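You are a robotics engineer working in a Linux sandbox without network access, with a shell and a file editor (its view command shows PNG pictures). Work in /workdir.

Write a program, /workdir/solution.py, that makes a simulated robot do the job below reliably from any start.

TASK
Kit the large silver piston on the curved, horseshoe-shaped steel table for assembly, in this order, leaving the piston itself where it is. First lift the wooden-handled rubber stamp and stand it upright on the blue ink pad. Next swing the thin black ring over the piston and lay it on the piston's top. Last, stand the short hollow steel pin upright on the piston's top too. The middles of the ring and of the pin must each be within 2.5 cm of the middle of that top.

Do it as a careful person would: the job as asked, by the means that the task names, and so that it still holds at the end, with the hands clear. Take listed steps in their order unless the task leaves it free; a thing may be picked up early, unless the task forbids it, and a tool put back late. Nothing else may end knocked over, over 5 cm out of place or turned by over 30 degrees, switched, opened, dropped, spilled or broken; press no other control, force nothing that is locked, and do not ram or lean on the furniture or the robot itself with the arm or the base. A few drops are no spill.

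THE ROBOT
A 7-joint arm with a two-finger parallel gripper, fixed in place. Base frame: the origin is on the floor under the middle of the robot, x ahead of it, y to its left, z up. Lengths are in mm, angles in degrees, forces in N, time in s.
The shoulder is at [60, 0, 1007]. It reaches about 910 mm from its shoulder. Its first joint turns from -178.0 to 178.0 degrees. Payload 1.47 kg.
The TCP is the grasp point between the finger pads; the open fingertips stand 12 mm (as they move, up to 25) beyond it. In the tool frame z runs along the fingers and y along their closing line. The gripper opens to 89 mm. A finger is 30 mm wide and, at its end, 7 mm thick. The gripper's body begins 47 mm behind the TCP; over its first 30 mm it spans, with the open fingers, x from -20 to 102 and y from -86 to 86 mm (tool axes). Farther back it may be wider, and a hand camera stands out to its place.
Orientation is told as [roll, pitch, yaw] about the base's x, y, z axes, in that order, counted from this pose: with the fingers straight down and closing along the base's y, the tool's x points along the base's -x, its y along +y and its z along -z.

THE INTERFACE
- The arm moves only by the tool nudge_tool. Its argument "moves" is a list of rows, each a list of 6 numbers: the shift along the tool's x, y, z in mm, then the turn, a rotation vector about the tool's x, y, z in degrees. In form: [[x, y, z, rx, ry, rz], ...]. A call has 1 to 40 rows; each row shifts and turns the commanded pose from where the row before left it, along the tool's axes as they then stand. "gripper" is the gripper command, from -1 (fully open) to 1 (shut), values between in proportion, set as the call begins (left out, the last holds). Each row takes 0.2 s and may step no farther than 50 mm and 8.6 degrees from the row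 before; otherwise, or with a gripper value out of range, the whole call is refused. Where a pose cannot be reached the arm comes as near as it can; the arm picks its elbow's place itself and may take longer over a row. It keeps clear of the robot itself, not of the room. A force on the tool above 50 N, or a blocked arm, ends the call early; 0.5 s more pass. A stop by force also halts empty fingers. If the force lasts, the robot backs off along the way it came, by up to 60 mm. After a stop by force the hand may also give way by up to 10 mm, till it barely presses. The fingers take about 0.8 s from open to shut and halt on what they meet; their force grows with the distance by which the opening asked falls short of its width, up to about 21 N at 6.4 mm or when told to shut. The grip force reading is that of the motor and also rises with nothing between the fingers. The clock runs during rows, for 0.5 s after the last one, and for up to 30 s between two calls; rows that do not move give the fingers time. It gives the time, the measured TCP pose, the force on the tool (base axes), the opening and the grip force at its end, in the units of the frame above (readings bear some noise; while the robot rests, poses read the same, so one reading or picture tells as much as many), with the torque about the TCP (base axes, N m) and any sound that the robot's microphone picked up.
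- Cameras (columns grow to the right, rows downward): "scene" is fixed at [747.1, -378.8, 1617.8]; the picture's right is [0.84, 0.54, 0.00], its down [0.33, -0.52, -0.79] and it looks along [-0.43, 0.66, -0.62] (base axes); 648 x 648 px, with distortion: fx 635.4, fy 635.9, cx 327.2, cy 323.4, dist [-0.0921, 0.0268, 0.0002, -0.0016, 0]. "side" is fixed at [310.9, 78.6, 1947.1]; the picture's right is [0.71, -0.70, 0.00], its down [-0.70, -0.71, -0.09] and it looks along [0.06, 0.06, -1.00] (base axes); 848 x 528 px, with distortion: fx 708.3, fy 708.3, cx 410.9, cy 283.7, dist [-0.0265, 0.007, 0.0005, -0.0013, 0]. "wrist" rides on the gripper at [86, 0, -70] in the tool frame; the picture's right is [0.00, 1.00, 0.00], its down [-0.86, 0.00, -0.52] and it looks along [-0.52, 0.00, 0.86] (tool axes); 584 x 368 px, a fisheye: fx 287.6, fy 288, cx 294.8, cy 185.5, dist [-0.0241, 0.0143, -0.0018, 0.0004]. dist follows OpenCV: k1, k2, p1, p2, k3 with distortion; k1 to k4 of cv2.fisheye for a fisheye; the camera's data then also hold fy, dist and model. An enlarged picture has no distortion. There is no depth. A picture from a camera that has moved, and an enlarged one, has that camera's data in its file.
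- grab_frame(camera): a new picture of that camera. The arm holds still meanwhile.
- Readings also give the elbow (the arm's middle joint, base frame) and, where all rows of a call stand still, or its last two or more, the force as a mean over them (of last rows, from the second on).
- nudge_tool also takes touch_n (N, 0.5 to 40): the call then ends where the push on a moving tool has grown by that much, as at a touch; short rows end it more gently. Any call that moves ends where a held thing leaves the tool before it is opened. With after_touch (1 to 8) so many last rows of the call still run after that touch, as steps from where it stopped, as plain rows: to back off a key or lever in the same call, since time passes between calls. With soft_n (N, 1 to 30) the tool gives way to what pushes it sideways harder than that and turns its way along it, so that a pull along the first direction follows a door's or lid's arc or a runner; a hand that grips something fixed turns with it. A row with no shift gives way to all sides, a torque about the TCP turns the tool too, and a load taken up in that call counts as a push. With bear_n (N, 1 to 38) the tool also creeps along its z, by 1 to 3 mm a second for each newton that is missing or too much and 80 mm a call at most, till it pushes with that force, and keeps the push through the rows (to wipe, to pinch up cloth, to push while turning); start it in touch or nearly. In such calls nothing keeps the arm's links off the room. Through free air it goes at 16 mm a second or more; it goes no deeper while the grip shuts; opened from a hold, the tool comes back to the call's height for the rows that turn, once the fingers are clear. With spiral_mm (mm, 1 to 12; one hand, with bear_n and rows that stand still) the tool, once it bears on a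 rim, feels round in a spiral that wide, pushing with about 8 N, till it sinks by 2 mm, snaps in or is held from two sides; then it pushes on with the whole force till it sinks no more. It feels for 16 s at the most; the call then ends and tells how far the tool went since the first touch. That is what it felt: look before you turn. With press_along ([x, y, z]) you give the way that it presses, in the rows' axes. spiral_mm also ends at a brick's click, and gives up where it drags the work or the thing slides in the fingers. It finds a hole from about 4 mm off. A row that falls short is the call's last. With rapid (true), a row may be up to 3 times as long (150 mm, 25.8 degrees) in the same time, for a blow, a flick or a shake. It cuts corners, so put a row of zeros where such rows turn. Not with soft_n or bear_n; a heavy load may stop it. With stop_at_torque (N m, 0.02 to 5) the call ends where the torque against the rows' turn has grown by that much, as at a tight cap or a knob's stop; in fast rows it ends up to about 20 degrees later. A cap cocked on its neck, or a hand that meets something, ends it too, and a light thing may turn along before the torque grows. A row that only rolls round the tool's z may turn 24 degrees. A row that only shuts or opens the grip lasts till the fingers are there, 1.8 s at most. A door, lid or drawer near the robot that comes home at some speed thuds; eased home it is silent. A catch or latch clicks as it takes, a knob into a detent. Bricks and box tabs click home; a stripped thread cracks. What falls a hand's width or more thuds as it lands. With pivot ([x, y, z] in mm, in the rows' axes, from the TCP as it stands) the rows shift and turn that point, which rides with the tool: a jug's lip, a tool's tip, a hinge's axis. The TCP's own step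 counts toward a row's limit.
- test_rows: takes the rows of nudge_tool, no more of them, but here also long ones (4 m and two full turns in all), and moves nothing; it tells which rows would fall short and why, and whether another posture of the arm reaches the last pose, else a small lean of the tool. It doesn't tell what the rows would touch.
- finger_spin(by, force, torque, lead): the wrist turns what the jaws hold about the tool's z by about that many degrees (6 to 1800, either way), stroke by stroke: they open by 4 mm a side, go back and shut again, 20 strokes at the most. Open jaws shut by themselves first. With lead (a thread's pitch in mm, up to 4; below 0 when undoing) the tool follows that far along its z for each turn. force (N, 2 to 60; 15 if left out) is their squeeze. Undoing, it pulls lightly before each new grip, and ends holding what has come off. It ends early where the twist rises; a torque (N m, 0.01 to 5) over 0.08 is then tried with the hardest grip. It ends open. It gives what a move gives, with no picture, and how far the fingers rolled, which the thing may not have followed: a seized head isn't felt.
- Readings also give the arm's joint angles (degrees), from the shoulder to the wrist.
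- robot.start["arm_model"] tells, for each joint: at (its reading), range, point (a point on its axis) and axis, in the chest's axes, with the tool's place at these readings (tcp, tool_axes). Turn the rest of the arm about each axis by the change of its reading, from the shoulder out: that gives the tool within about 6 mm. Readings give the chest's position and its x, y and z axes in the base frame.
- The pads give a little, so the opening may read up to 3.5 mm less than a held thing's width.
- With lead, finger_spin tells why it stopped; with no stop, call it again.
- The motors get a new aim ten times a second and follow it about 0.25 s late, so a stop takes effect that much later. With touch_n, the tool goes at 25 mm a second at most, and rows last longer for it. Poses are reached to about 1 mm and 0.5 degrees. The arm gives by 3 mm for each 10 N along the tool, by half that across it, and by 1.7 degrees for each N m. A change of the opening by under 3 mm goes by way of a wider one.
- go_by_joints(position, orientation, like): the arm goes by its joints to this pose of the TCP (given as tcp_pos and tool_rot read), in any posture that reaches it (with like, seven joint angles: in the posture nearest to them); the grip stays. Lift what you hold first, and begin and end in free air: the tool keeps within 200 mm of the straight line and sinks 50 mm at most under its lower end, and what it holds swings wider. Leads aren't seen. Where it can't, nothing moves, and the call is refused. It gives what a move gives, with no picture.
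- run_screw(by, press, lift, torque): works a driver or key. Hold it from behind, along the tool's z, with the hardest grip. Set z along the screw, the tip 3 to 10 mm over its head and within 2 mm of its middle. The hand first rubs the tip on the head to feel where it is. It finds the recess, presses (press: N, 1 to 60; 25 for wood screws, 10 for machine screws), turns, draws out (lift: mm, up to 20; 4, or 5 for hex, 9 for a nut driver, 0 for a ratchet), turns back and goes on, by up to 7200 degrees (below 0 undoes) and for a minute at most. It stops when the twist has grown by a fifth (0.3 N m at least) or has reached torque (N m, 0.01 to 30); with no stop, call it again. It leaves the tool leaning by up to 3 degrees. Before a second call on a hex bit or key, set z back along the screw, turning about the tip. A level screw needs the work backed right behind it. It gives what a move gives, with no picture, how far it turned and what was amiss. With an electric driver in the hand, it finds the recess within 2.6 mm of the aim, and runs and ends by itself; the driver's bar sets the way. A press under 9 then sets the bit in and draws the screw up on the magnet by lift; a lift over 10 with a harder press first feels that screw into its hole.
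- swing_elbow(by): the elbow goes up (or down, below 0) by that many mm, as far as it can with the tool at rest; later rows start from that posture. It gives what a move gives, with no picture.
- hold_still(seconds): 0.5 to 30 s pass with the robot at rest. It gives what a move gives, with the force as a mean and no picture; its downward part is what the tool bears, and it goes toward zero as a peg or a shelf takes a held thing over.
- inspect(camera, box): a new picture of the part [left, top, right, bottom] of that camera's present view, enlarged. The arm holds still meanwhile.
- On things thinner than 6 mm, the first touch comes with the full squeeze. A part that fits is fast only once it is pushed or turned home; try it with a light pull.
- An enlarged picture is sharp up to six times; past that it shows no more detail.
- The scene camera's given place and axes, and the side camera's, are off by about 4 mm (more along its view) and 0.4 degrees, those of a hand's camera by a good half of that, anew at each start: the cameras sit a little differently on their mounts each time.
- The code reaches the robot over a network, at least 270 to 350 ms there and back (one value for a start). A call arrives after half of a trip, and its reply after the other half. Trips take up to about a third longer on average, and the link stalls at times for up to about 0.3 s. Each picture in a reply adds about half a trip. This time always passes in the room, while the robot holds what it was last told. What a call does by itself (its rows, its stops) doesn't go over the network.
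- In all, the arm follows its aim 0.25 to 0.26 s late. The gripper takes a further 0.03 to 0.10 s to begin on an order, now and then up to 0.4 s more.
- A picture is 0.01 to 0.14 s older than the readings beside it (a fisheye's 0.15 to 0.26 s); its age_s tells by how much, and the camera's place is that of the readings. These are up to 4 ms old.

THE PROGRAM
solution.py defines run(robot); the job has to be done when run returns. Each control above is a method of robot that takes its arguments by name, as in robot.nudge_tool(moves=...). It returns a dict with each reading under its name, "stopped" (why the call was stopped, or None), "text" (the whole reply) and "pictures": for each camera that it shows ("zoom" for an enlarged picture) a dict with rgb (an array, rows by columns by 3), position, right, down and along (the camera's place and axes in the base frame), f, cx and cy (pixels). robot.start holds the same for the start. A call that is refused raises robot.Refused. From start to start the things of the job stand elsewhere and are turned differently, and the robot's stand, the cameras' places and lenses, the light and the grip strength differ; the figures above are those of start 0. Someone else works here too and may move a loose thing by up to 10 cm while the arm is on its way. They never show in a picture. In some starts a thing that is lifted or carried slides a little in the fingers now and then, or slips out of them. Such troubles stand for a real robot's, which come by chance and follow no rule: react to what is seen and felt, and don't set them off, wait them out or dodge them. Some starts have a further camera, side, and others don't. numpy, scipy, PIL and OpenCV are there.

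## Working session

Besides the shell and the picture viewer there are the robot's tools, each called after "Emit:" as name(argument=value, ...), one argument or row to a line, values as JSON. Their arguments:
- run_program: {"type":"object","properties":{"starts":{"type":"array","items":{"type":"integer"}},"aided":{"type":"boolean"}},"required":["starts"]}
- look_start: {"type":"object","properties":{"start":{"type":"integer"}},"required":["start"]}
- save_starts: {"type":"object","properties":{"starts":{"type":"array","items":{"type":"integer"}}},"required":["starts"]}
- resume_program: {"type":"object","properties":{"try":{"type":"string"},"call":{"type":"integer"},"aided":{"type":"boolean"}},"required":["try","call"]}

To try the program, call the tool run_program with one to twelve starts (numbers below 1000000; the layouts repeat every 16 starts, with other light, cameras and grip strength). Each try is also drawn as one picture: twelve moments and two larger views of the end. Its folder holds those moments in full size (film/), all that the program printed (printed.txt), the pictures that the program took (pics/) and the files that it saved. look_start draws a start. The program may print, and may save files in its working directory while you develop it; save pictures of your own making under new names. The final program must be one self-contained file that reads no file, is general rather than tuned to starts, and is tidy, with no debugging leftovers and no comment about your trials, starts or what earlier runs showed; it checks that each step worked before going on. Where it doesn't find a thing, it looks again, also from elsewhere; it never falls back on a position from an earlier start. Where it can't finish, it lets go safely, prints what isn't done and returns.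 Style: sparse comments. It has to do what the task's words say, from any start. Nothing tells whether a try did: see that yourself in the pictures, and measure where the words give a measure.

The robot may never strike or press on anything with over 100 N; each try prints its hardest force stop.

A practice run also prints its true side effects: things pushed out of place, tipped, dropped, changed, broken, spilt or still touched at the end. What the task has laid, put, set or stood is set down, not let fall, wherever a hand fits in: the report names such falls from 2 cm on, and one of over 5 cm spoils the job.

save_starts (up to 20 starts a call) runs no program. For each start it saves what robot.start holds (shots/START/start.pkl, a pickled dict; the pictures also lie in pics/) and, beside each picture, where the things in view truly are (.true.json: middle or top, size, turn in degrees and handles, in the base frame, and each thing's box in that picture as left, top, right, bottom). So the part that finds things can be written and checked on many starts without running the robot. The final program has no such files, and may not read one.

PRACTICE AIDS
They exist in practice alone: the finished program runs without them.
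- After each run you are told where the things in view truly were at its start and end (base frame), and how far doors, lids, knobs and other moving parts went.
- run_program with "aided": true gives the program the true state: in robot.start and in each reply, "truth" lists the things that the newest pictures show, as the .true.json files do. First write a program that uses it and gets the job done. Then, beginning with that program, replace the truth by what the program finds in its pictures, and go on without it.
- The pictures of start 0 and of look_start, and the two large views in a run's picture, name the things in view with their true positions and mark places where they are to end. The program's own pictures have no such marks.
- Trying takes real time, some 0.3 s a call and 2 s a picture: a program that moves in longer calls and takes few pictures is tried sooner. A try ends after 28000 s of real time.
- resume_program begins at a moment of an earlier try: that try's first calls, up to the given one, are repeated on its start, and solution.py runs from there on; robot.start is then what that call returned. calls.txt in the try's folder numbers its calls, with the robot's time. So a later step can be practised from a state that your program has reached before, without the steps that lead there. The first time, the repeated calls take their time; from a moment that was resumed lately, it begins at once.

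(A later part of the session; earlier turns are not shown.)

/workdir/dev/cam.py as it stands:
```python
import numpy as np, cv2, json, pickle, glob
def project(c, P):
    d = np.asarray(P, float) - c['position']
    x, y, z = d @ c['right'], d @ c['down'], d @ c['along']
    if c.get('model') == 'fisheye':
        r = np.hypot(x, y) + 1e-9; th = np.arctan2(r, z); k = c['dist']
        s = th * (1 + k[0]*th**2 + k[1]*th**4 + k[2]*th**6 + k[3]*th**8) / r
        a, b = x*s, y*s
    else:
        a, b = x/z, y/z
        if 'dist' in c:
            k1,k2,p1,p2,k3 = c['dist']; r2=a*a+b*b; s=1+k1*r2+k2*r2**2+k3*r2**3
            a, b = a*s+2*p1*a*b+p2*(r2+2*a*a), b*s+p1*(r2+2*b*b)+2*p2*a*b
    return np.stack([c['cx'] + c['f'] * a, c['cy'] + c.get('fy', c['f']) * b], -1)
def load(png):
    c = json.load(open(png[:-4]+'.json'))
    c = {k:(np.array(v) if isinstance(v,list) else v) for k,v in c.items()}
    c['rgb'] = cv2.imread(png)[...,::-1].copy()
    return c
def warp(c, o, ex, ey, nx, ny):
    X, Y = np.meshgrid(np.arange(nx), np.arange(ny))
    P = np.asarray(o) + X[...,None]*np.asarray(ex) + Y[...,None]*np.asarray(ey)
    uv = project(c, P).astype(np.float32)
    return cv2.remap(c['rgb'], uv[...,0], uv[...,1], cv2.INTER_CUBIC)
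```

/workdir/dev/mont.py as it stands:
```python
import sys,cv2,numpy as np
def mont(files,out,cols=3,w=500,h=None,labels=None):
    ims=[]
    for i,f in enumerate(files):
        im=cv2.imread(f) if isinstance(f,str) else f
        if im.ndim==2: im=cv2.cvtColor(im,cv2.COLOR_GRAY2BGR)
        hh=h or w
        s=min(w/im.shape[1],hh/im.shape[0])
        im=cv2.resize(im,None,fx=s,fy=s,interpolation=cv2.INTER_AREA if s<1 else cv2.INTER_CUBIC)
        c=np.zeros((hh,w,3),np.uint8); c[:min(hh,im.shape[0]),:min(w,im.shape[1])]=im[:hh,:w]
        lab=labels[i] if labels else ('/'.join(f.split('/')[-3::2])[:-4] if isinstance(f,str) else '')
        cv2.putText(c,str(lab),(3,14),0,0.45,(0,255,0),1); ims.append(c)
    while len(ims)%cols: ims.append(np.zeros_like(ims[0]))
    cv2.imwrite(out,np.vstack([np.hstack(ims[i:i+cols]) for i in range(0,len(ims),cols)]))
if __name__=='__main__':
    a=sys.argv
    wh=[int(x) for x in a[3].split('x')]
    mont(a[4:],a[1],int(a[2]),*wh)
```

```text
86 go 123.5 [614.5, 104.8, 1228.3] [0.0, 11.1, -175.4] Fz -0.8 w 88.7 0.0 j7 6.7 []

start 8: the program ran to its end; ended at 118 s after 88 calls; force stops 0; side effects: none; picture: runs/005_start8/film.png
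truly, at the start (base frame, mm): rubber stamp middle [665.0, 105.0, 1103.0], turned 0.0 degrees; ink pad middle [243.0, 305.0, 951.0], turned 127.0 degrees; piston ring middle [399.0, 232.0, 947.0], turned 132.0 degrees; large piston middle [665.0, 105.0, 1007.0], turned 25.0 degrees; piston pin middle [509.0, 54.0, 975.0], turned -11.0 degrees
truly, at the end (base frame, mm): rubber stamp middle [244.0, 306.0, 993.0], turned 50.0 degrees; ink pad middle [243.0, 305.0, 951.0], turned 127.0 degrees; piston ring middle [664.0, 104.0, 1071.0], turned 113.0 degrees; large piston middle [665.0, 105.0, 1007.0], turned 25.0 degrees; piston pin middle [666.0, 106.0, 1097.0], turned -12.0 degrees
5.   -64.8]
73 grip 97.7 [508.6, 54.6, 997.5] [0.0, 12.9, -168.6] Fz -0.1 w 21.7 27.6 j7 -4.5 ['mean force: [-0.01, -0.16, 0.27]']
       small piston [500.0, -310.0, 932.0] -10.0 0 rel [  -8.6 -364.6  -65.5]
       small piston [615.0, -315.0, 932.0] -3.0 0 rel [ 106.4 -369.6  -65.5]
       small piston [730.0, -310.0, 932.0] 4.0 0 rel [ 221.4 -364.6  -65.5]
74 lift 99.3 [509.4, 54.5, 1017.2] [-0.1, 12.9, -168.6] Fz -1.3 w 21.7 27.9 j7 -4.4 []
       piston pin [509.0, 54.0, 995.0] -11.0 0 rel [ -0.4  -0.5 -22.2]
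       small piston [500.0, -310.0, 932.0] -10.0 0 rel [  -9.4 -364.5  -85.2]
       small piston [615.0, -315.0, 932.0] -3.0 0 rel [ 105.6 -369.5  -85.2]
       small piston [730.0, -310.0, 932.0] 4.0 0 rel [ 220.6 -364.5  -85.2]
       small piston [500.0, -310.0, 932.0] -10.0 0 rel [  -9.4 -364.5  -85.2]
       small piston [615.0, -315.0, 932.0] -3.0 0 rel [ 105.6 -369.5  -85.2]
       small piston [730.0, -310.0, 932.0] 4.0 0 rel [ 220.6 -364.5  -85.2]
76 up 101.6 [508.6, 54.9, 1150.9] [0.0, 12.7, -168.5] Fz -2.4 w 21.7 27.9 j7 -4.2 []
       piston pin [508.0, 55.0, 1128.0] -11.0 0 rel [ -0.6   0.1 -22.9]
       small piston [500.0, -310.0, 932.0] -10.0 0 rel [  -8.6 -364.9 -218.9]
       small piston [615.0, -315.0, 932.0] -3.0 0 rel [ 106.4 -369.9 -218.9]
77 over 103.6 [666.4, 105.3, 1153.0] [-0.2, 13.0, -170.2] Fz -0.7 w 21.7 27.3 j7 -0.8 []
       piston pin [666.0, 105.0, 1130.0] -13.0 0 rel [ -0.4  -0.3 -23. ]
78 hover 104.6 [666.5, 105.1, 1152.1] [-0.3, 13.0, -170.2] Fz 0.1 w 21.7 28.2 j7 -0.8 ['mean force: [-0.05, 0.22, -0.83]']
80 go 106.1 [666.5, 105.1, 1135.8] [-0.3, 13.0, -170.2] Fz -0.2 w 21.7 27.7 j7 -0.8 []
       piston pin [666.0, 105.0, 1113.0] -13.0 0 rel [ -0.5  -0.1 -22.8]
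82 touch 109.5 [665.6, 105.0, 1119.6] [-0.3, 12.9, -170.2] Fz -0.5 w 21.7 27.9 j7 -0.8 ['stopped in row 11: the force on the tool changed by as much as was asked; the commanded pose now lies on the r']
       piston pin [665.0, 105.0, 1097.0] -13.0 0 rel [ -0.6   0.  -22.6]
83 grip 111.5 [665.6, 104.9, 1119.6] [-0.3, 12.9, -170.2] Fz 0.2 w 51.7 0.0 j7 -0.8 ['mean force: [-0.11, -0.07, -0.05]']
       piston pin [666.0, 106.0, 1097.0] -12.0 1 rel [  0.4   1.1 -22.6]
84 go 113.2 [665.4, 105.4, 1179.4] [-0.3, 12.9, -170.2] Fz 1.0 w 51.7 0.0 j7 -0.7 []
85 grip 115.2 [665.3, 105.6, 1179.5] [0.0, 13.0, -170.1] Fz -0.2 w 88.8 0.1 j7 -0.6 ['mean force: [-0.02, 0.01, 0.09]']
86 go 116.6 [666.6, 105.8, 1229.8] [-0.2, 18.9, -170.2] Fz -0.2 w 88.8 0.0 j7 -0.5 []

start 9: the program ran to its end; ended at 154 s after 111 calls; force stops 0; side effects: none; picture: runs/005_start9/film.png
truly, at the start (base frame, mm): rubber stamp middle [665.0, 105.0, 1103.0], turned 0.0 degrees; ink pad middle [275.0, 174.0, 951.0], turned -177.0 degrees; piston ring middle [467.0, 154.0, 947.0], turned 166.0 degrees; large piston middle [665.0, 105.0, 1007.0], turned 25.0 degrees; piston pin middle [473.0, 56.0, 975.0], turned 179.0 degrees; gauge plunger middle [40.0, -340.0, 1122.0], slid to -0.0 (shut 0.0, open 28.0); small piston middle [500.0, -310.0, 932.0], turned -10.0 degrees; parts scale middle [300.0, -380.0, 909.0], turned 0.0 degrees
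truly, at the end (base frame, mm): rubber stamp middle [276.0, 174.0, 993.0], turned 30.0 degrees; ink pad middle [275.0, 174.0, 951.0], turned -177.0 degrees; piston ring middle [663.0, 108.0, 1071.0], turned -175.0 degrees; large piston middle [665.0, 105.0, 1007.0], turned 25.0 degrees; piston pin middle [664.0, 110.0, 1097.0], turned -178.0 degrees
truly, parts that move: gauge plunger slides from 0 (shut) to 28 (open) mm: -0 at the start, -0 to -0 on the way, -0 at the end
 -368.2  -63.6]
       small piston [615.0, -315.0, 932.0] -3.0 0 rel [ 142.1 -373.2  -63.6]
       small piston [500.0, -310.0, 932.0] -10.0 0 rel [  27.1 -368.2  -63.6]
       small piston [615.0, -315.0, 932.0] -3.0 0 rel [ 142.1 -373.2  -63.6]
96 grip 132.9 [472.8, 58.2, 995.7] [0.2, 13.4, -173.2] Fz -0.3 w 21.5 27.8 j7 4.1 ['mean force: [0.31, 0.08, 0.27]']
       piston pin [473.0, 58.0, 975.0] 178.0 0 rel [  0.2  -0.2 -20.7]
       small piston [500.0, -310.0, 932.0] -10.0 0 rel [  27.2 -368.2  -63.7]
       small piston [615.0, -315.0, 932.0] -3.0 0 rel [ 142.2 -373.2  -63.7]
97 lift 134.6 [472.8, 58.2, 1015.3] [0.2, 13.4, -173.2] Fz -1.3 w 21.5 28.1 j7 4.0 []
       piston pin [473.0, 58.0, 995.0] 178.0 0 rel [  0.2  -0.2 -20.3]
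       small piston [500.0, -310.0, 932.0] -10.0 0 rel [  27.2 -368.2  -83.3]
       small piston [615.0, -315.0, 932.0] -3.0 0 rel [ 142.2 -373.2  -83.3]
       small piston [500.0, -310.0, 932.0] -10.0 0 rel [  27.2 -368.2  -83.3]
       small piston [615.0, -315.0, 932.0] -3.0 0 rel [ 142.2 -373.2  -83.3]
99 up 136.9 [471.2, 57.1, 1147.9] [0.2, 13.3, -173.2] Fz -1.1 w 21.5 28.0 j7 3.3 []
       piston pin [471.0, 57.0, 1127.0] 178.0 0 rel [ -0.2  -0.1 -20.9]
       small piston [500.0, -310.0, 932.0] -10.0 0 rel [  28.8 -367.1 -215.9]
100 over 139.2 [662.3, 108.2, 1149.8] [0.1, 13.2, -167.7] Fz -1.6 w 21.5 28.2 j7 -3.2 []
       piston pin [662.0, 108.0, 1129.0] -176.0 0 rel [ -0.3  -0.2 -20.8]
101 hover 140.3 [662.1, 108.4, 1150.2] [0.1, 13.3, -167.7] Fz -1.9 w 21.5 27.6 j7 -3.2 ['mean force: [0.35, -0.1, -1.03]']
103 go 141.9 [662.7, 107.6, 1133.6] [0.1, 13.3, -167.7] Fz -1.4 w 21.5 27.7 j7 -3.4 []
       piston pin [663.0, 108.0, 1113.0] -176.0 0 rel [  0.3   0.4 -20.6]
105 touch 145.3 [664.4, 108.6, 1118.1] [0.1, 13.3, -167.7] Fz 0.8 w 21.5 28.0 j7 -3.3 ['stopped in row 11: the force on the tool changed by as much as was asked; the commanded pose now lies on the r']
       piston pin [664.0, 108.0, 1097.0] -176.0 0 rel [ -0.4  -0.6 -21.1]
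106 grip 147.4 [663.3, 108.1, 1117.9] [0.1, 13.3, -167.7] Fz 0.2 w 51.0 0.0 j7 -3.3 ['mean force: [-0.14, 0.03, -0.13]']
       piston pin [664.0, 110.0, 1097.0] -178.0 4 rel [  0.7   1.9 -20.9]
107 go 149.1 [663.2, 110.0, 1177.6] [0.1, 13.3, -167.6] Fz 0.6 w 51.0 0.0 j7 -3.1 []
108 grip 151.1 [663.1, 110.1, 1178.1] [0.1, 13.3, -167.7] Fz -1.0 w 88.8 0.1 j7 -3.0 ['mean force: [0.14, -0.08, 0.04]']
109 go 152.7 [664.2, 108.9, 1227.4] [0.1, 18.2, -167.7] Fz 0.2 w 88.8 0.0 j7 -3.1 []

start 10: the program ran to its end; ended at 121 s after 85 calls; force stops 0; side effects: piston ring was dropped, not set down; piston ring was let fall 14 cm into its place; picture: runs/005_start10/film.png
truly, at the start (base frame, mm): rubber stamp middle [665.0, 105.0, 1103.0], turned 0.0 degrees; ink pad middle [187.0, 332.0, 951.0], turned 99.0 degrees; piston ring middle [471.0, 111.0, 947.0], turned 49.0 degrees; large piston middle [665.0, 105.0, 1007.0], turned 25.0 degrees; piston pin middle [190.0, 201.0, 975.0], turned 135.0 degrees
truly, at the end (base frame, mm): rubber stamp middle [188.0, 331.0, 993.0], turned 58.0 degrees; ink pad middle [187.0, 332.0, 951.0], turned 99.0 degrees; piston ring middle [459.0, 94.0, 947.0], turned 156.0 degrees; large piston middle [665.0, 105.0, 1007.0], turned 25.0 degrees; piston pin middle [663.0, 106.0, 1097.0], turned 51.0 degrees
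25.1, 109.6, 1118.6] [-0.1, 1.0, 131.7] Fz -0.3 w 88.7 0.0 j7 62.3 ['mean force: [-0.02, 0.08, 0.08]']
56 up 78.2 [527.1, 110.1, 1191.9] [-0.1, 0.9, 131.7] Fz -1.0 w 88.7 0.1 j7 65.4 []
57 over 80.9 [457.9, 95.0, 1191.5] [0.1, 0.2, -165.6] Fz 0.6 w 88.7 0.0 j7 -6.3 []
58 hover 81.9 [458.1, 94.7, 1190.8] [-0.1, 0.1, -165.9] Fz 0.1 w 88.7 0.1 j7 -6.2 ['mean force: [-0.14, 0.11, 0.05]']
FALLEN piston ring
61 grip 85.1 [458.1, 94.7, 1190.8] [-0.1, 0.1, -165.9] Fz 0.2 w 65.8 0.0 j7 -6.2 ['mean force: [-0.15, 0.08, 0.01]']
62 over 87.9 [188.2, 198.3, 1130.1] [0.3, 13.3, -128.4] Fz 0.4 w 65.8 0.1 j7 -30.3 []
63 hover 89.1 [187.7, 200.2, 1094.7] [0.1, 13.2, -128.4] Fz -0.5 w 65.8 0.0 j7 -31.2 []
66 go 91.4 [187.6, 201.6, 1041.1] [0.1, 13.2, -128.5] Fz 0.2 w 65.8 0.0 j7 -31.8 []
68 go 94.7 [189.6, 201.5, 997.1] [0.1, 13.2, -128.5] Fz -0.5 w 65.8 0.1 j7 -32.0 []
70 grip 97.4 [189.7, 201.5, 997.5] [0.1, 13.3, -128.5] Fz 0.5 w 21.9 24.7 j7 -32.0 ['mean force: [-0.1, -0.16, 0.33]']
71 lift 99.1 [189.0, 201.6, 1017.0] [0.1, 13.3, -128.5] Fz -1.6 w 21.9 25.1 j7 -32.1 []
       piston pin [189.0, 201.0, 994.0] 135.0 0 rel [  0.   -0.6 -23. ]
73 up 101.5 [188.8, 200.3, 1154.1] [0.1, 13.3, -128.5] Fz -0.3 w 21.9 24.8 j7 -30.1 []
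       piston pin [189.0, 200.0, 1132.0] 135.0 0 rel [  0.2  -0.3 -22.1]
74 over 106.0 [664.2, 107.1, 1154.0] [-0.2, 12.8, 152.1] Fz -0.8 w 21.9 24.4 j7 51.0 []
       piston pin [664.0, 107.0, 1131.0] 53.0 1 rel [ -0.2  -0.1 -23. ]
75 hover 107.1 [664.2, 106.7, 1153.6] [-0.2, 12.8, 152.1] Fz -0.4 w 21.9 24.7 j7 51.0 ['mean force: [-0.1, -0.12, -1.21]']
77 go 108.7 [664.3, 107.3, 1137.8] [-0.3, 12.8, 152.2] Fz -1.4 w 21.9 24.9 j7 51.7 []
       piston pin [664.0, 108.0, 1115.0] 53.0 1 rel [ -0.3   0.7 -22.8]
79 touch 112.4 [664.5, 105.3, 1121.0] [-0.2, 12.8, 152.1] Fz -0.3 w 21.9 24.8 j7 52.8 ['stopped in row 11: the force on the tool changed by as much as was asked; the commanded pose now lies on the r']
       piston pin [664.0, 106.0, 1097.0] 51.0 0 rel [ -0.5   0.7 -24. ]
80 grip 114.4 [664.5, 105.3, 1121.0] [-0.2, 12.8, 152.1] Fz -0.4 w 51.9 0.1 j7 52.8 ['mean force: [-0.03, 0.12, -0.16]']
       piston pin [663.0, 106.0, 1097.0] 51.0 2 rel [ -1.5   0.7 -24. ]
81 go 116.2 [663.7, 105.4, 1180.8] [-0.3, 12.7, 152.1] Fz -0.7 w 51.9 0.1 j7 49.1 []
82 grip 118.3 [663.4, 105.7, 1181.2] [-0.2, 12.8, 152.1] Fz 0.0 w 88.7 0.1 j7 49.1 ['mean force: [0.13, -0.11, -0.16]']
83 go 119.6 [664.0, 106.1, 1232.1] [-0.7, 19.0, 151.8] Fz 1.0 w 88.7 0.0 j7 43.7 []

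start 11: the program ran to its end; ended at 157 s after 120 calls; force stops 0; side effects: none; picture: runs/005_start11/film.png
truly, at the start (base frame, mm): rubber stamp middle [615.0, 105.0, 1103.0], turned 0.0 degrees; ink pad middle [421.0, 152.0, 951.0], turned -46.0 degrees; piston ring middle [274.0, 170.0, 947.0], turned 89.0 degrees; large piston middle [615.0, 105.0, 1007.0], turned 25.0 degrees; piston pin middle [188.0, 176.0, 975.0], turned 152.0 degrees
truly, at the end (base frame, mm): rubber stamp middle [420.0, 151.0, 993.0], turned -5.0 degrees; ink pad middle [421.0, 152.0, 951.0], turned -46.0 degrees; piston ring middle [614.0, 105.0, 1071.0], turned 71.0 degrees; large piston middle [615.0, 105.0, 1007.0], turned 25.0 degrees; piston pin middle [188.0, 176.0, 975.0], turned 152.0 degrees
8, 1189.9] [0.0, 0.5, -108.0] Fz 0.0 w 65.6 0.1 j7 0.0 ['mean force: [-0.14, 0.11, 0.2]', 'hardest press of base, trunk or arm so far: 105 N', 'stops so far: 9']
103 over 138.1 [190.1, 178.0, 1156.2] [-0.1, 1.8, -108.3] Fz -0.1 w 65.6 0.1 j7 0.2 ['the upper arm leant on something, up to 31 N', 'hardest press of base, trunk or arm so far: 105 N', 'stops so far: 10', 'stopped in row 2: the arm was blocked (upper arm on something outside); the commanded pose is now the measured']
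104 hover 139.3 [189.6, 179.5, 1146.9] [0.1, 1.1, -108.3] Fz 0.4 w 65.6 0.2 j7 0.3 ['the upper arm leant on something, up to 44 N', 'hardest press of base, trunk or arm so far: 105 N', 'stops so far: 11', 'stopped in row 2: the arm was blocked (upper arm on something outside); the commanded pose is now the measured']
107 go 141.8 [190.1, 181.9, 1138.6] [0.1, 0.8, -108.3] Fz -0.4 w 65.6 0.1 j7 0.2 ['the upper arm leant on something, up to 34 N', 'hardest press of base, trunk or arm so far: 105 N', 'stops so far: 12', 'stopped in row 2: the arm was blocked (upper arm on something outside); the commanded pose is now the measured']
109 go 143.8 [189.7, 182.6, 1127.1] [0.1, 0.0, -108.2] Fz 0.6 w 65.6 0.1 j7 0.1 ['the upper arm leant on something, up to 55 N', 'hardest press of base, trunk or arm so far: 105 N', 'stops so far: 13', 'stopped in row 4: the arm was blocked (upper arm on something outside); the commanded pose is now the measured']
111 grip 146.6 [190.3, 182.0, 1127.4] [0.1, 0.0, -108.2] Fz 0.0 w 0.0 20.2 j7 0.0 ['mean force: [-0.05, -0.04, 0.07]', 'hardest press of base, trunk or arm so far: 105 N', 'stops so far: 13']
112 lift 148.2 [189.9, 181.8, 1147.2] [0.1, 0.0, -108.2] Fz -0.6 w 0.0 20.0 j7 -0.4 ['hardest press of base, trunk or arm so far: 105 N', 'stops so far: 13']
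LOST piston pin
114 grip 151.2 [189.8, 181.9, 1147.2] [0.1, 0.0, -108.2] Fz -0.2 w 88.9 0.1 j7 -0.4 ['mean force: [0.07, 0.06, -0.1]', 'hardest press of base, trunk or arm so far: 105 N', 'stops so far: 13']
116 up 153.1 [191.2, 182.0, 1191.6] [0.1, 0.1, -108.2] Fz -0.6 w 88.9 0.1 j7 -0.8 ['hardest press of base, trunk or arm so far: 105 N', 'stops so far: 13']
117 over 154.2 [189.5, 175.5, 1190.7] [0.1, -0.1, -109.0] Fz 0.7 w 88.9 0.0 j7 -0.2 ['hardest press of base, trunk or arm so far: 105 N', 'stops so far: 13']
118 hover 155.4 [189.7, 175.6, 1190.9] [0.1, -0.1, -109.0] Fz -0.9 w 88.9 0.1 j7 -0.3 ['mean force: [0.04, 0.04, 0.01]', 'hardest press of base, trunk or arm so far: 105 N', 'stops so far: 13']

start 14: the program ran to its end; ended at 122 s after 88 calls; force stops 0; side effects: none; picture: runs/005_start14/film.png
truly, at the start (base frame, mm): rubber stamp middle [105.0, -615.0, 1103.0], turned -90.0 degrees; ink pad middle [248.0, -229.0, 951.0], turned -22.0 degrees; piston ring middle [124.0, -361.0, 947.0], turned -38.0 degrees; large piston middle [105.0, -615.0, 1007.0], turned -65.0 degrees; piston pin middle [263.0, -122.0, 975.0], turned 80.0 degrees
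truly, at the end (base frame, mm): rubber stamp middle [248.0, -229.0, 993.0], turned -54.0 degrees; ink pad middle [248.0, -229.0, 951.0], turned -22.0 degrees; piston ring middle [105.0, -614.0, 1071.0], turned -39.0 degrees; large piston middle [105.0, -615.0, 1007.0], turned -65.0 degrees; piston pin middle [105.0, -615.0, 1097.0], turned 43.0 degrees
4.7 -155.5]
58 grip 78.0 [105.0, -615.3, 1087.5] [0.0, 0.2, 99.2] Fz -0.7 w 88.4 0.1 j7 -10.5 ['mean force: [-0.03, -0.01, 0.0]']
       piston ring [105.0, -614.0, 1071.0] -39.0 2 rel [  0.    1.3 -16.5]
59 go 79.6 [105.2, -615.6, 1147.1] [-0.1, 6.9, 99.1] Fz 0.0 w 88.4 0.0 j7 -10.2 []
60 grip 81.2 [105.2, -615.5, 1147.1] [-0.1, 6.9, 99.1] Fz 0.6 w 88.4 0.0 j7 -10.2 ['mean force: [0.12, 0.12, 0.07]']
61 go 82.5 [103.7, -615.9, 1196.7] [0.0, 13.9, 99.1] Fz -0.9 w 88.4 0.1 j7 -10.1 []
64 grip 85.3 [103.9, -615.8, 1197.2] [0.0, 14.0, 99.1] Fz -0.1 w 65.6 0.0 j7 -10.1 ['mean force: [-0.03, -0.06, 0.2]']
65 over 89.9 [263.4, -121.4, 1131.0] [0.1, 12.8, 128.7] Fz -0.2 w 65.6 0.1 j7 11.8 []
66 hover 91.4 [262.3, -122.2, 1095.5] [0.1, 12.8, 128.7] Fz -0.1 w 65.6 0.1 j7 17.7 []
69 go 93.6 [264.6, -123.8, 1040.8] [0.1, 12.7, 128.7] Fz 0.8 w 65.6 0.1 j7 18.3 []
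71 go 96.7 [263.2, -121.8, 997.5] [0.1, 12.8, 128.7] Fz -0.1 w 65.6 0.1 j7 19.0 []
73 grip 99.4 [263.1, -122.1, 997.1] [0.1, 12.8, 128.7] Fz 0.2 w 21.8 23.1 j7 18.9 ['mean force: [0.09, 0.04, -0.01]']
74 lift 101.1 [263.1, -122.9, 1016.5] [0.1, 12.7, 128.7] Fz -1.0 w 21.8 23.3 j7 18.7 []
       piston pin [263.0, -123.0, 994.0] 80.0 0 rel [ -0.1  -0.1 -22.5]
76 up 103.4 [263.5, -122.5, 1152.7] [0.1, 12.7, 128.7] Fz -0.7 w 21.8 22.4 j7 17.5 []
       piston pin [263.0, -122.0, 1131.0] 80.0 0 rel [ -0.5   0.5 -21.7]
77 over 108.0 [104.6, -616.8, 1150.5] [0.1, 13.1, 92.7] Fz -1.2 w 21.8 22.9 j7 -6.3 []
       piston pin [104.0, -617.0, 1128.0] 44.0 0 rel [ -0.6  -0.2 -22.5]
78 hover 109.0 [104.7, -616.3, 1150.8] [0.1, 13.1, 92.7] Fz -1.2 w 21.8 22.7 j7 -6.2 ['mean force: [0.15, 0.09, -0.98]']
80 go 110.7 [104.8, -615.6, 1134.7] [0.1, 13.1, 92.7] Fz -1.0 w 21.8 23.2 j7 -6.2 []
       piston pin [105.0, -615.0, 1113.0] 44.0 0 rel [  0.2   0.6 -21.7]
82 touch 114.1 [104.7, -615.1, 1119.1] [0.1, 13.1, 92.7] Fz 1.1 w 21.8 23.4 j7 -6.1 ['stopped in row 11: the force on the tool changed by as much as was asked; the commanded pose now lies on the r']
       piston pin [105.0, -615.0, 1097.0] 44.0 0 rel [  0.3   0.1 -22.1]
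83 grip 116.2 [104.7, -615.0, 1119.1] [0.0, 13.1, 92.7] Fz 1.5 w 51.3 0.1 j7 -6.1 ['mean force: [-0.1, 0.11, -0.12]']
84 go 117.8 [104.6, -616.3, 1178.9] [0.1, 13.1, 92.7] Fz -1.1 w 51.3 0.1 j7 -6.1 []
85 grip 119.8 [104.6, -616.2, 1179.2] [0.1, 13.1, 92.7] Fz 0.1 w 88.8 0.0 j7 -6.1 ['mean force: [0.11, -0.01, -0.15]']
86 go 121.1 [105.0, -617.0, 1229.1] [0.0, 18.7, 92.7] Fz -0.6 w 88.8 0.0 j7 -5.5 []
```

```bash
cd /workdir; f() { grep -v "small piston" runs/005_start$1/printed.txt | sed -E "s/'mean force: [^']*',? ?//; s/'hardest press[^']*',? ?//; s/'stops so far[^']*',? ?//; s/; the commanded pose.*//; s/ Fz [-0-9.]+//" | cut -c1-200; }; echo S1; f 1 | sed -n 1,32p; echo S11; f 11 | grep -m2 -B3 leant; for s in 6 9 10; do echo S$s; f $s | grep -B8 LOST; done
```

```text
S1
0 start 0.0 [358.6, -113.9, 1223.9] [0.0, 0.0, 0.0] w 88.6 0.1 j7 121.9 []
1 go 7.3 [93.0, 329.1, 1190.3] [0.0, 10.1, -133.1] w 88.6 0.0 j7 -49.3 []
4 go 11.8 [206.4, 217.5, 1190.2] [0.0, 9.7, 149.2] w 88.6 0.3 j7 -17.2 []
7 go 15.4 [393.0, 108.0, 1190.8] [0.0, 9.9, 93.8] w 88.6 0.1 j7 24.1 []
       piston pin [232.0, 204.0, 956.0] -118.0 90 rel [-161.    96.  -234.8]
10 go 18.9 [584.2, 100.9, 1228.4] [0.1, 10.2, 110.9] w 88.6 0.0 j7 63.7 []
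13 grip 22.3 [584.2, 98.9, 1229.9] [-0.1, 10.0, 110.7] w 66.0 0.2 j7 63.5 []
14 over 25.2 [614.9, 104.8, 1227.6] [0.1, 9.9, 174.3] w 66.0 0.0 j7 -5.5 []
15 hover 26.3 [615.0, 104.5, 1227.4] [0.1, 9.9, 174.1] w 66.0 0.0 j7 -5.4 []
18 go 28.8 [614.2, 104.1, 1173.1] [-0.1, 4.2, 174.4] w 66.0 0.0 j7 -11.2 []
20 go 32.4 [614.4, 104.6, 1121.9] [0.0, 4.2, 174.5] w 66.0 0.0 j7 -17.6 []
22 grip 35.3 [614.4, 104.2, 1122.3] [0.0, 4.2, 174.4] w 28.5 28.5 j7 -17.6 []
       rubber stamp [615.0, 104.0, 1103.0] 0.0 1 rel [  0.6  -0.2 -19.3]
23 lift 37.0 [614.7, 104.6, 1142.0] [0.0, 4.2, 174.4] w 28.5 28.1 j7 -15.5 []
       rubber stamp [615.0, 105.0, 1123.0] 0.0 1 rel [  0.3   0.4 -19. ]
25 up 38.6 [614.8, 104.8, 1155.1] [0.0, 4.1, 174.4] w 28.0 27.5 j7 -13.9 []
       rubber stamp [615.0, 105.0, 1136.0] 0.0 1 rel [  0.2   0.2 -19.1]
26 over 41.1 [426.2, 183.9, 1160.8] [-0.2, 5.1, -165.2] w 28.0 28.2 j7 -50.2 ['the upper arm leant on something, up to 52 N', 'stopped in row 9: the arm was blocked (upper arm on something outside)
       rubber stamp [427.0, 185.0, 1142.0] 20.0 1 rel [  0.8   1.1 -18.8]
       piston pin [228.0, 208.0, 956.0] -116.0 90 rel [-198.2   24.1 -204.8]
27 hover 42.4 [414.7, 186.4, 1162.4] [-0.8, 5.7, -163.8] w 28.0 28.4 j7 -52.4 ['the upper arm leant on something, up to 49 N', 'stopped in row 2: the arm was blocked (upper arm on something outside)
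       rubber stamp [415.0, 187.0, 1143.0] 22.0 2 rel [  0.3   0.6 -19.4]
       piston pin [223.0, 211.0, 956.0] -115.0 90 rel [-191.7   24.6 -206.4]
29 go 44.2 [408.0, 186.9, 1164.0] [-1.3, 6.5, -163.4] w 28.4 28.4 j7 -53.3 ['the upper arm leant on something, up to 43 N', 'stopped in row 2: the arm was blocked (upper arm on something outside)
       rubber stamp [409.0, 188.0, 1145.0] 22.0 3 rel [  1.    1.1 -19. ]
       piston pin [221.0, 213.0, 956.0] -114.0 90 rel [-187.    26.1 -208. ]
31 touch 46.6 [400.9, 187.4, 1166.7] [-0.3, 6.9, -163.5] w 28.4 27.9 j7 -54.2 ['the upper arm leant on something, up to 77 N', 'stopped in row 6: the arm was blocked (upper arm on something outside)
       rubber stamp [402.0, 188.0, 1147.0] 22.0 3 rel [  1.1   0.6 -19.7]
       piston pin [218.0, 215.0, 956.0] -114.0 90 rel [-182.9   27.6 -210.7]
32 grip 48.7 [400.7, 186.8, 1166.7] [-0.4, 7.1, -163.5] w 58.5 0.0 j7 -54.3 ['the upper arm leant on something, up to 15 N', 'heard: thud', ]
       rubber stamp [459.0, 189.0, 960.0] -165.0 90 rel [  58.3    2.2 -206.7]
33 go 50.4 [401.0, 186.5, 1225.8] [0.1, 4.1, -163.5] w 58.5 0.1 j7 -49.2 ['the upper arm leant on something, up to 15 N', ]
S11
0 start 0.0 [389.7, 38.4, 1252.4] [0.0, 0.0, 0.0] w 88.9 0.1 j7 -134.9 []
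1 go 4.4 [421.6, 151.5, 1191.0] [0.1, 10.0, -118.6] w 88.9 0.1 j7 -25.0 []
4 go 8.2 [198.2, 177.9, 1187.9] [0.5, 9.7, -112.9] w 88.9 0.2 j7 -3.9 ['the upper arm leant on something, up to 54 N', 'stopped in row 8: the arm was blocked (upper arm on something outside)
7 go 10.9 [273.6, 171.1, 1190.6] [-0.1, 9.7, -130.4] w 88.9 0.1 j7 1.8 ['the upper arm leant on something, up to 14 N', ]
S6
66 hover 92.8 [240.1, 339.9, 1093.9] [0.2, 3.7, -147.4] w 65.9 0.0 j7 20.6 []
69 go 95.0 [241.0, 339.1, 1040.1] [0.2, 3.7, -147.4] w 65.9 0.1 j7 20.3 []
71 go 98.2 [241.3, 338.5, 996.1] [0.2, 3.7, -147.4] w 65.9 0.0 j7 20.5 []
73 grip 100.8 [241.2, 338.6, 996.4] [0.1, 3.7, -147.4] w 21.7 27.9 j7 20.5 []
74 lift 102.5 [241.0, 338.9, 1016.3] [0.1, 3.7, -147.4] w 21.7 27.6 j7 20.4 []
       piston pin [240.0, 338.0, 995.0] -110.0 0 rel [ -1.   -0.9 -21.3]
76 up 105.3 [240.6, 339.1, 1153.0] [0.0, 4.1, -147.4] w 0.0 23.3 j7 21.0 ['stopped in row 5: the held thing left the tool
       piston pin [244.0, 328.0, 975.0] -111.0 0 rel [   3.4  -11.1 -178. ]
LOST piston pin
S9
49 lift 70.3 [468.0, 154.6, 977.1] [0.0, 0.0, -134.9] w 75.8 26.9 j7 -23.8 []
       piston ring [467.0, 154.0, 962.0] 166.0 0 rel [ -1.   -0.6 -15.1]
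51 up 72.6 [466.7, 154.1, 1115.7] [0.0, -0.1, -134.9] w 75.8 27.6 j7 -23.8 []
       piston ring [466.0, 153.0, 1100.0] 166.0 0 rel [ -0.7  -1.1 -15.7]
52 over 73.9 [497.0, 144.4, 1113.4] [-0.4, 0.1, -140.7] w 12.5 2.0 j7 -21.0 ['heard: thud', 'stopped in row 3: the held thing left the tool
       piston ring [453.0, 178.0, 963.0] -161.0 3 rel [ -44.    33.6 -150.4]
53 hover 76.1 [662.1, 105.9, 1121.1] [-0.1, 3.2, -169.0] w 0.0 22.8 j7 -3.3 []
       piston ring [449.0, 180.0, 947.0] -161.0 0 rel [-213.1   74.1 -174.1]
LOST piston ring
S10
48 grip 67.4 [472.3, 111.1, 962.2] [0.0, 0.1, 112.6] w 75.6 24.1 j7 76.0 []
49 lift 69.0 [471.9, 110.6, 978.4] [0.0, 0.2, 112.6] w 75.6 23.8 j7 75.5 []
       piston ring [472.0, 111.0, 963.0] 49.0 0 rel [  0.1   0.4 -15.4]
51 up 71.5 [470.8, 111.0, 1118.9] [0.0, 0.2, 112.5] w 75.6 23.5 j7 75.7 []
       piston ring [470.0, 111.0, 1104.0] 49.0 0 rel [ -0.8   0.  -14.9]
52 over 73.2 [526.2, 108.6, 1117.6] [0.2, 0.9, 131.7] w 9.5 2.7 j7 62.4 ['heard: thud', 'stopped in row 5: the held thing left the tool
       piston ring [459.0, 94.0, 948.0] 156.0 179 rel [ -67.2  -14.6 -169.6]
       piston ring [459.0, 94.0, 947.0] 156.0 180 rel [ -67.2  -14.6 -170.6]
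LOST piston ring
```

View /workdir/runs/005_start11/film.png

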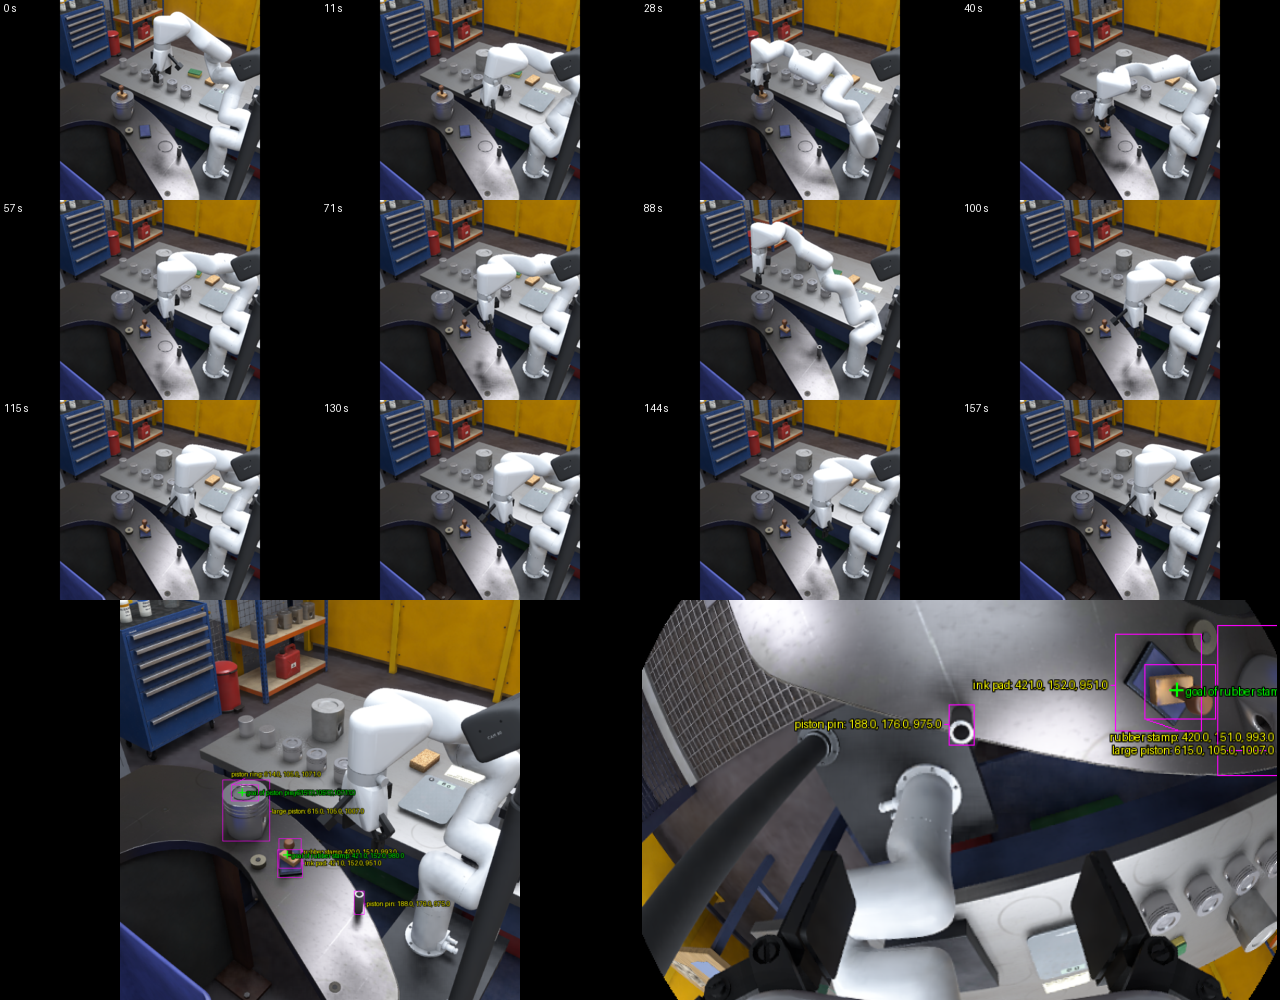

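```bash
cd /workdir; python3 -c "
import pickle
for s in range(16):
    d=pickle.load(open(f'shots/{s}/start.pkl','rb'))
    print(s,d['tcp_pos'],d['joint angles'],d['elbow'])
"; ls runs/005_start1/film runs/005_start11/film; python3 dev/mont.py view/m.png 3 600 $(ls runs/005_start1/film/*.png | sed -n '2p;3p;5p') $(ls runs/005_start11/film/*.png | sed -n '2p;10p') shots/13/pics/000_side.png
```

```text
0 [393.4, 243.5, 1223.9] [36.8, -4.7, -0.6, 79.0, -0.1, 105.7, -143.8] [81.1, 17.0, 1305.1]
1 [358.6, -113.9, 1223.9] [-106.7, -43.6, 41.1, 92.7, 31.2, 119.0, 121.9] [143.7, 154.0, 1246.7]
2 [376.5, 108.4, 1259.6] [88.2, -26.3, -42.3, 81.9, -19.5, 116.7, -140.0] [91.1, -96.1, 1286.4]
3 [231.5, 221.5, 1269.4] [51.8, -23.7, 0.3, 87.6, 0.1, 116.0, -127.9] [16.7, -55.9, 1297.4]
4 [415.2, 205.7, 1223.7] [46.4, -5.4, -14.7, 79.6, -1.4, 105.6, -148.7] [85.8, 8.9, 1302.1]
5 [316.1, 51.1, 1272.8] [76.2, -35.9, -29.4, 87.3, -20.2, 123.2, -139.7] [51.8, -135.4, 1269.2]
6 [205.0, 309.1, 1223.9] [64.3, -18.3, 0.4, 92.3, 0.1, 106.0, -115.3] [41.5, -39.0, 1302.1]
7 [185.9, 261.1, 1315.1] [61.2, -14.8, 2.0, 70.2, 0.6, 124.6, -116.5] [42.7, -19.8, 1305.4]
8 [319.8, 20.1, 1318.5] [69.0, -26.9, -31.7, 71.8, -18.1, 130.1, -151.7] [53.3, -96.6, 1289.1]
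9 [346.7, -182.2, 1270.2] [-36.1, -13.2, 2.7, 78.7, 0.7, 114.5, 146.8] [47.4, 10.6, 1302.5]
10 [310.0, 219.0, 1281.6] [41.2, -12.9, 0.0, 76.0, 0.0, 116.9, -138.8] [49.1, -9.7, 1304.1]
11 [389.7, 38.4, 1252.4] [102.8, -42.1, -44.2, 82.2, -34.9, 125.2, -134.9] [131.7, -155.2, 1250.3]
12 [319.7, 21.5, 1289.8] [88.1, -39.4, -32.9, 80.8, -27.0, 130.6, -136.7] [86.6, -150.4, 1258.9]
13 [313.3, -66.6, 1273.4] [-93.0, -40.4, 32.0, 86.2, 25.5, 126.8, 128.4] [96.0, 154.4, 1261.7]
14 [0.8, -320.5, 1275.9] [-100.6, -14.9, 0.1, 79.0, 0.0, 115.9, 79.5] [64.3, 24.1, 1303.0]
15 [268.1, 285.5, 1224.1] [53.8, -16.2, 0.0, 90.5, 0.1, 105.7, -126.1] [41.3, -26.0, 1302.0]
runs/005_start1/film:
00_0s.png
01_13s.png
02_25s.png
03_39s.png
04_51s.png
05_63s.png
06_73s.png
07_84s.png
08_98s.png
09_103s.png
10_116s.png
11_126s.png

runs/005_start11/film:
00_0s.png
01_11s.png
02_28s.png
03_40s.png
04_57s.png
05_71s.png
06_88s.png
07_100s.png
08_115s.png
09_130s.png
10_144s.png
11_157s.png
```

View /workdir/view/m.png

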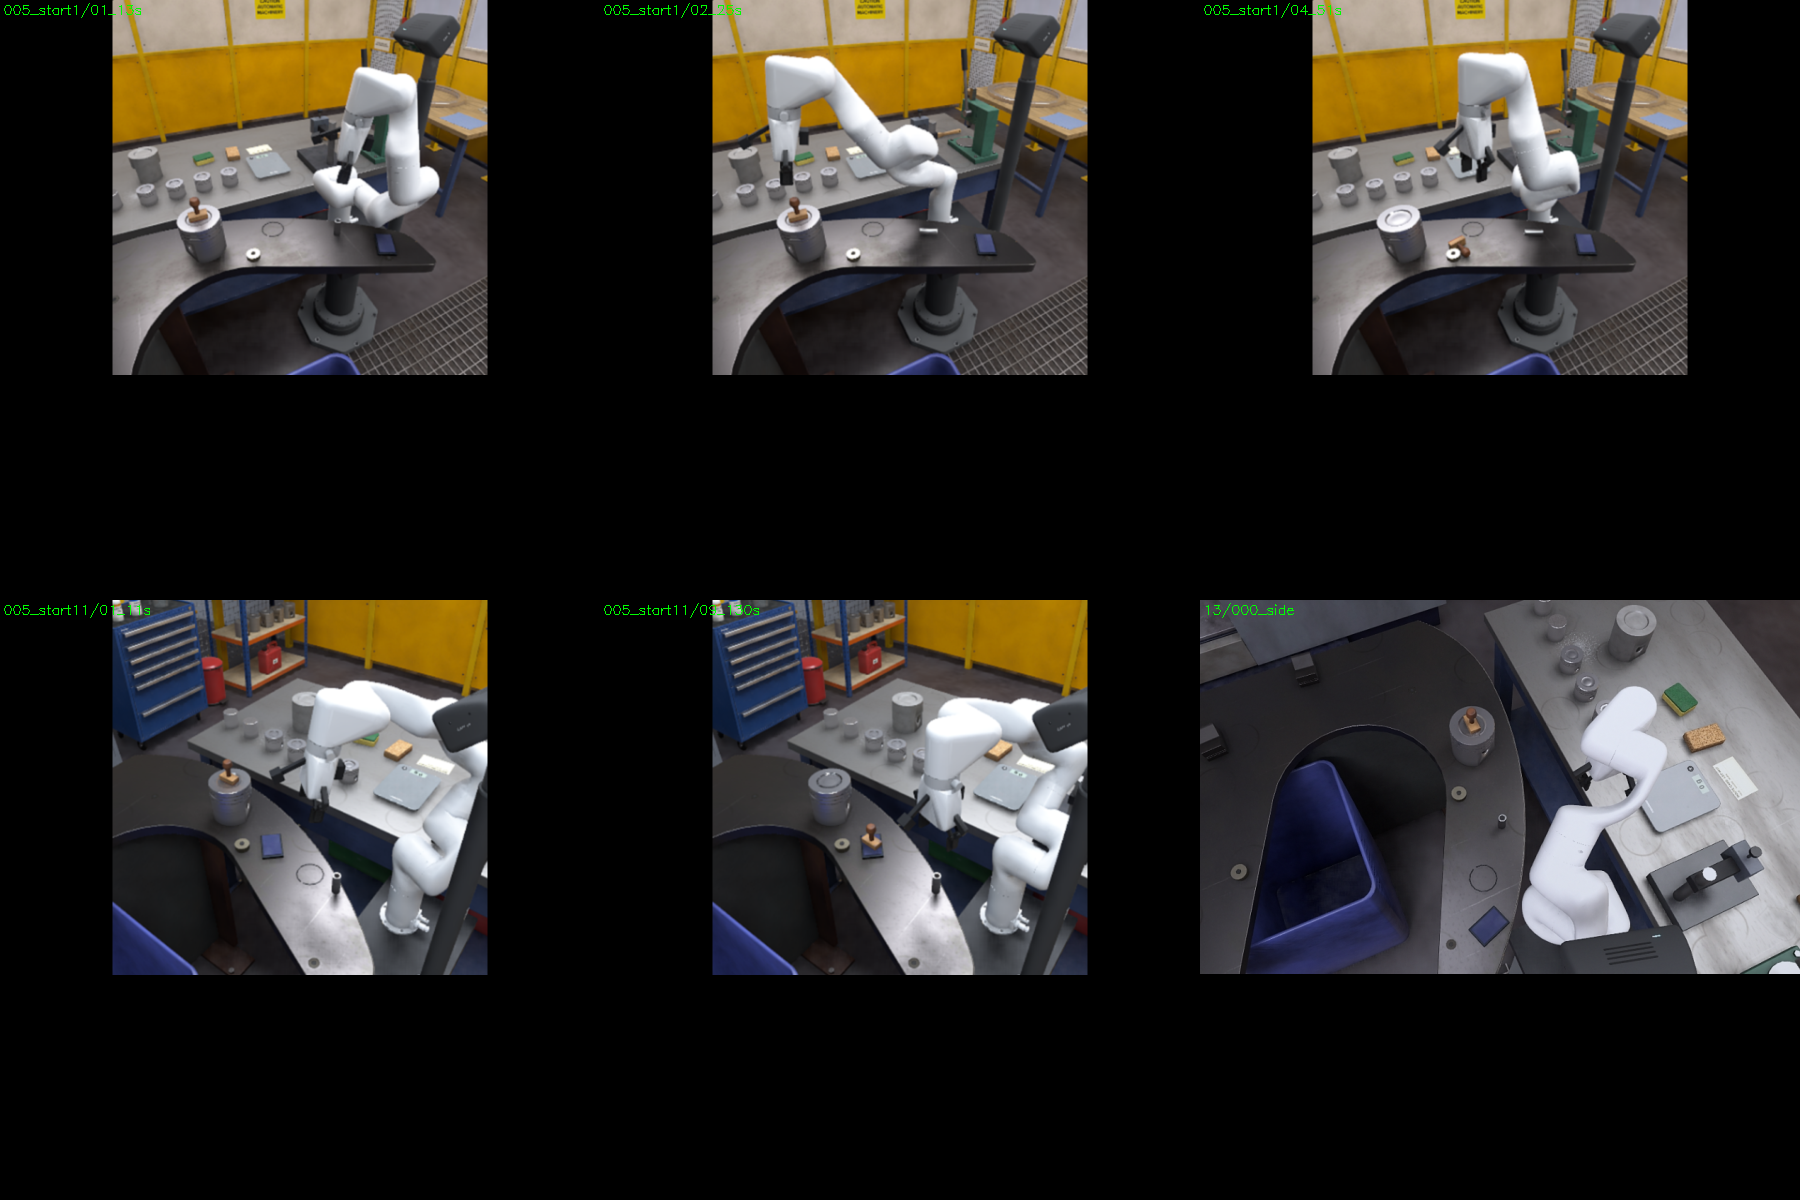

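```bash
cd /workdir; cat > dev/data.py <<'EOF'
import json, glob, os, numpy as np
from cam import load
def entries(run):
    if not os.path.exists(run+'/log.json'): return []
    log=json.load(open(run+'/log.json'))
    pics=[(f[:-5]+'.png',json.load(open(f))) for f in sorted(glob.glob(run+'/pics/*.json'))]
    out=[]; used=set()
    for e in log:
        for f,c in pics:
            if f not in used and f.endswith(e['cam']+'.png') and np.allclose(c['position'],e['position'],atol=0.06) and abs(c['f']-e['f'])<0.06 and abs(c['cx']-e['cx'])<.06:
                used.add(f); e['file']=f; e['run']=run; out.append(e); break
    return out
def allentries(pat='runs/*'):
    return [e for r in sorted(glob.glob(pat)) for e in entries(r)]
EOF
python3 - <<'EOF'
import sys; sys.path.insert(0,'dev')
from data import *; from mont import mont
E=allentries('runs/005*'); print(len(E))
f=[e['file'] for e in E if e['tag']=='lost piston pin' and e['run'].endswith('t2')]
f+=[e['file'] for e in E if e['tag']=='lost piston ring' and e['run'].endswith('t1')][-2:]
f+=[e['file'] for e in E if e['tag']=='placed rubber stamp' and e['run'].endswith('t1')][:1]
f+=[e['file'] for e in E if e['tag'] in('carry piston pin','low piston pin','placed piston pin') and e['run'].endswith('t3')]
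f+=[e['file'] for e in E if e['tag'] in('low piston ring','placed piston ring') and e['run'].endswith('t4')][::2]
f+=[e['file'] for e in E if e['tag'] in('carry rubber stamp','low rubber stamp','placed rubber stamp','at rubber stamp') and e['run'].endswith('t4')]
f.pop(-2)
mont(f,'view/m.png',4,480,340)
EOF
```

```text
504
```

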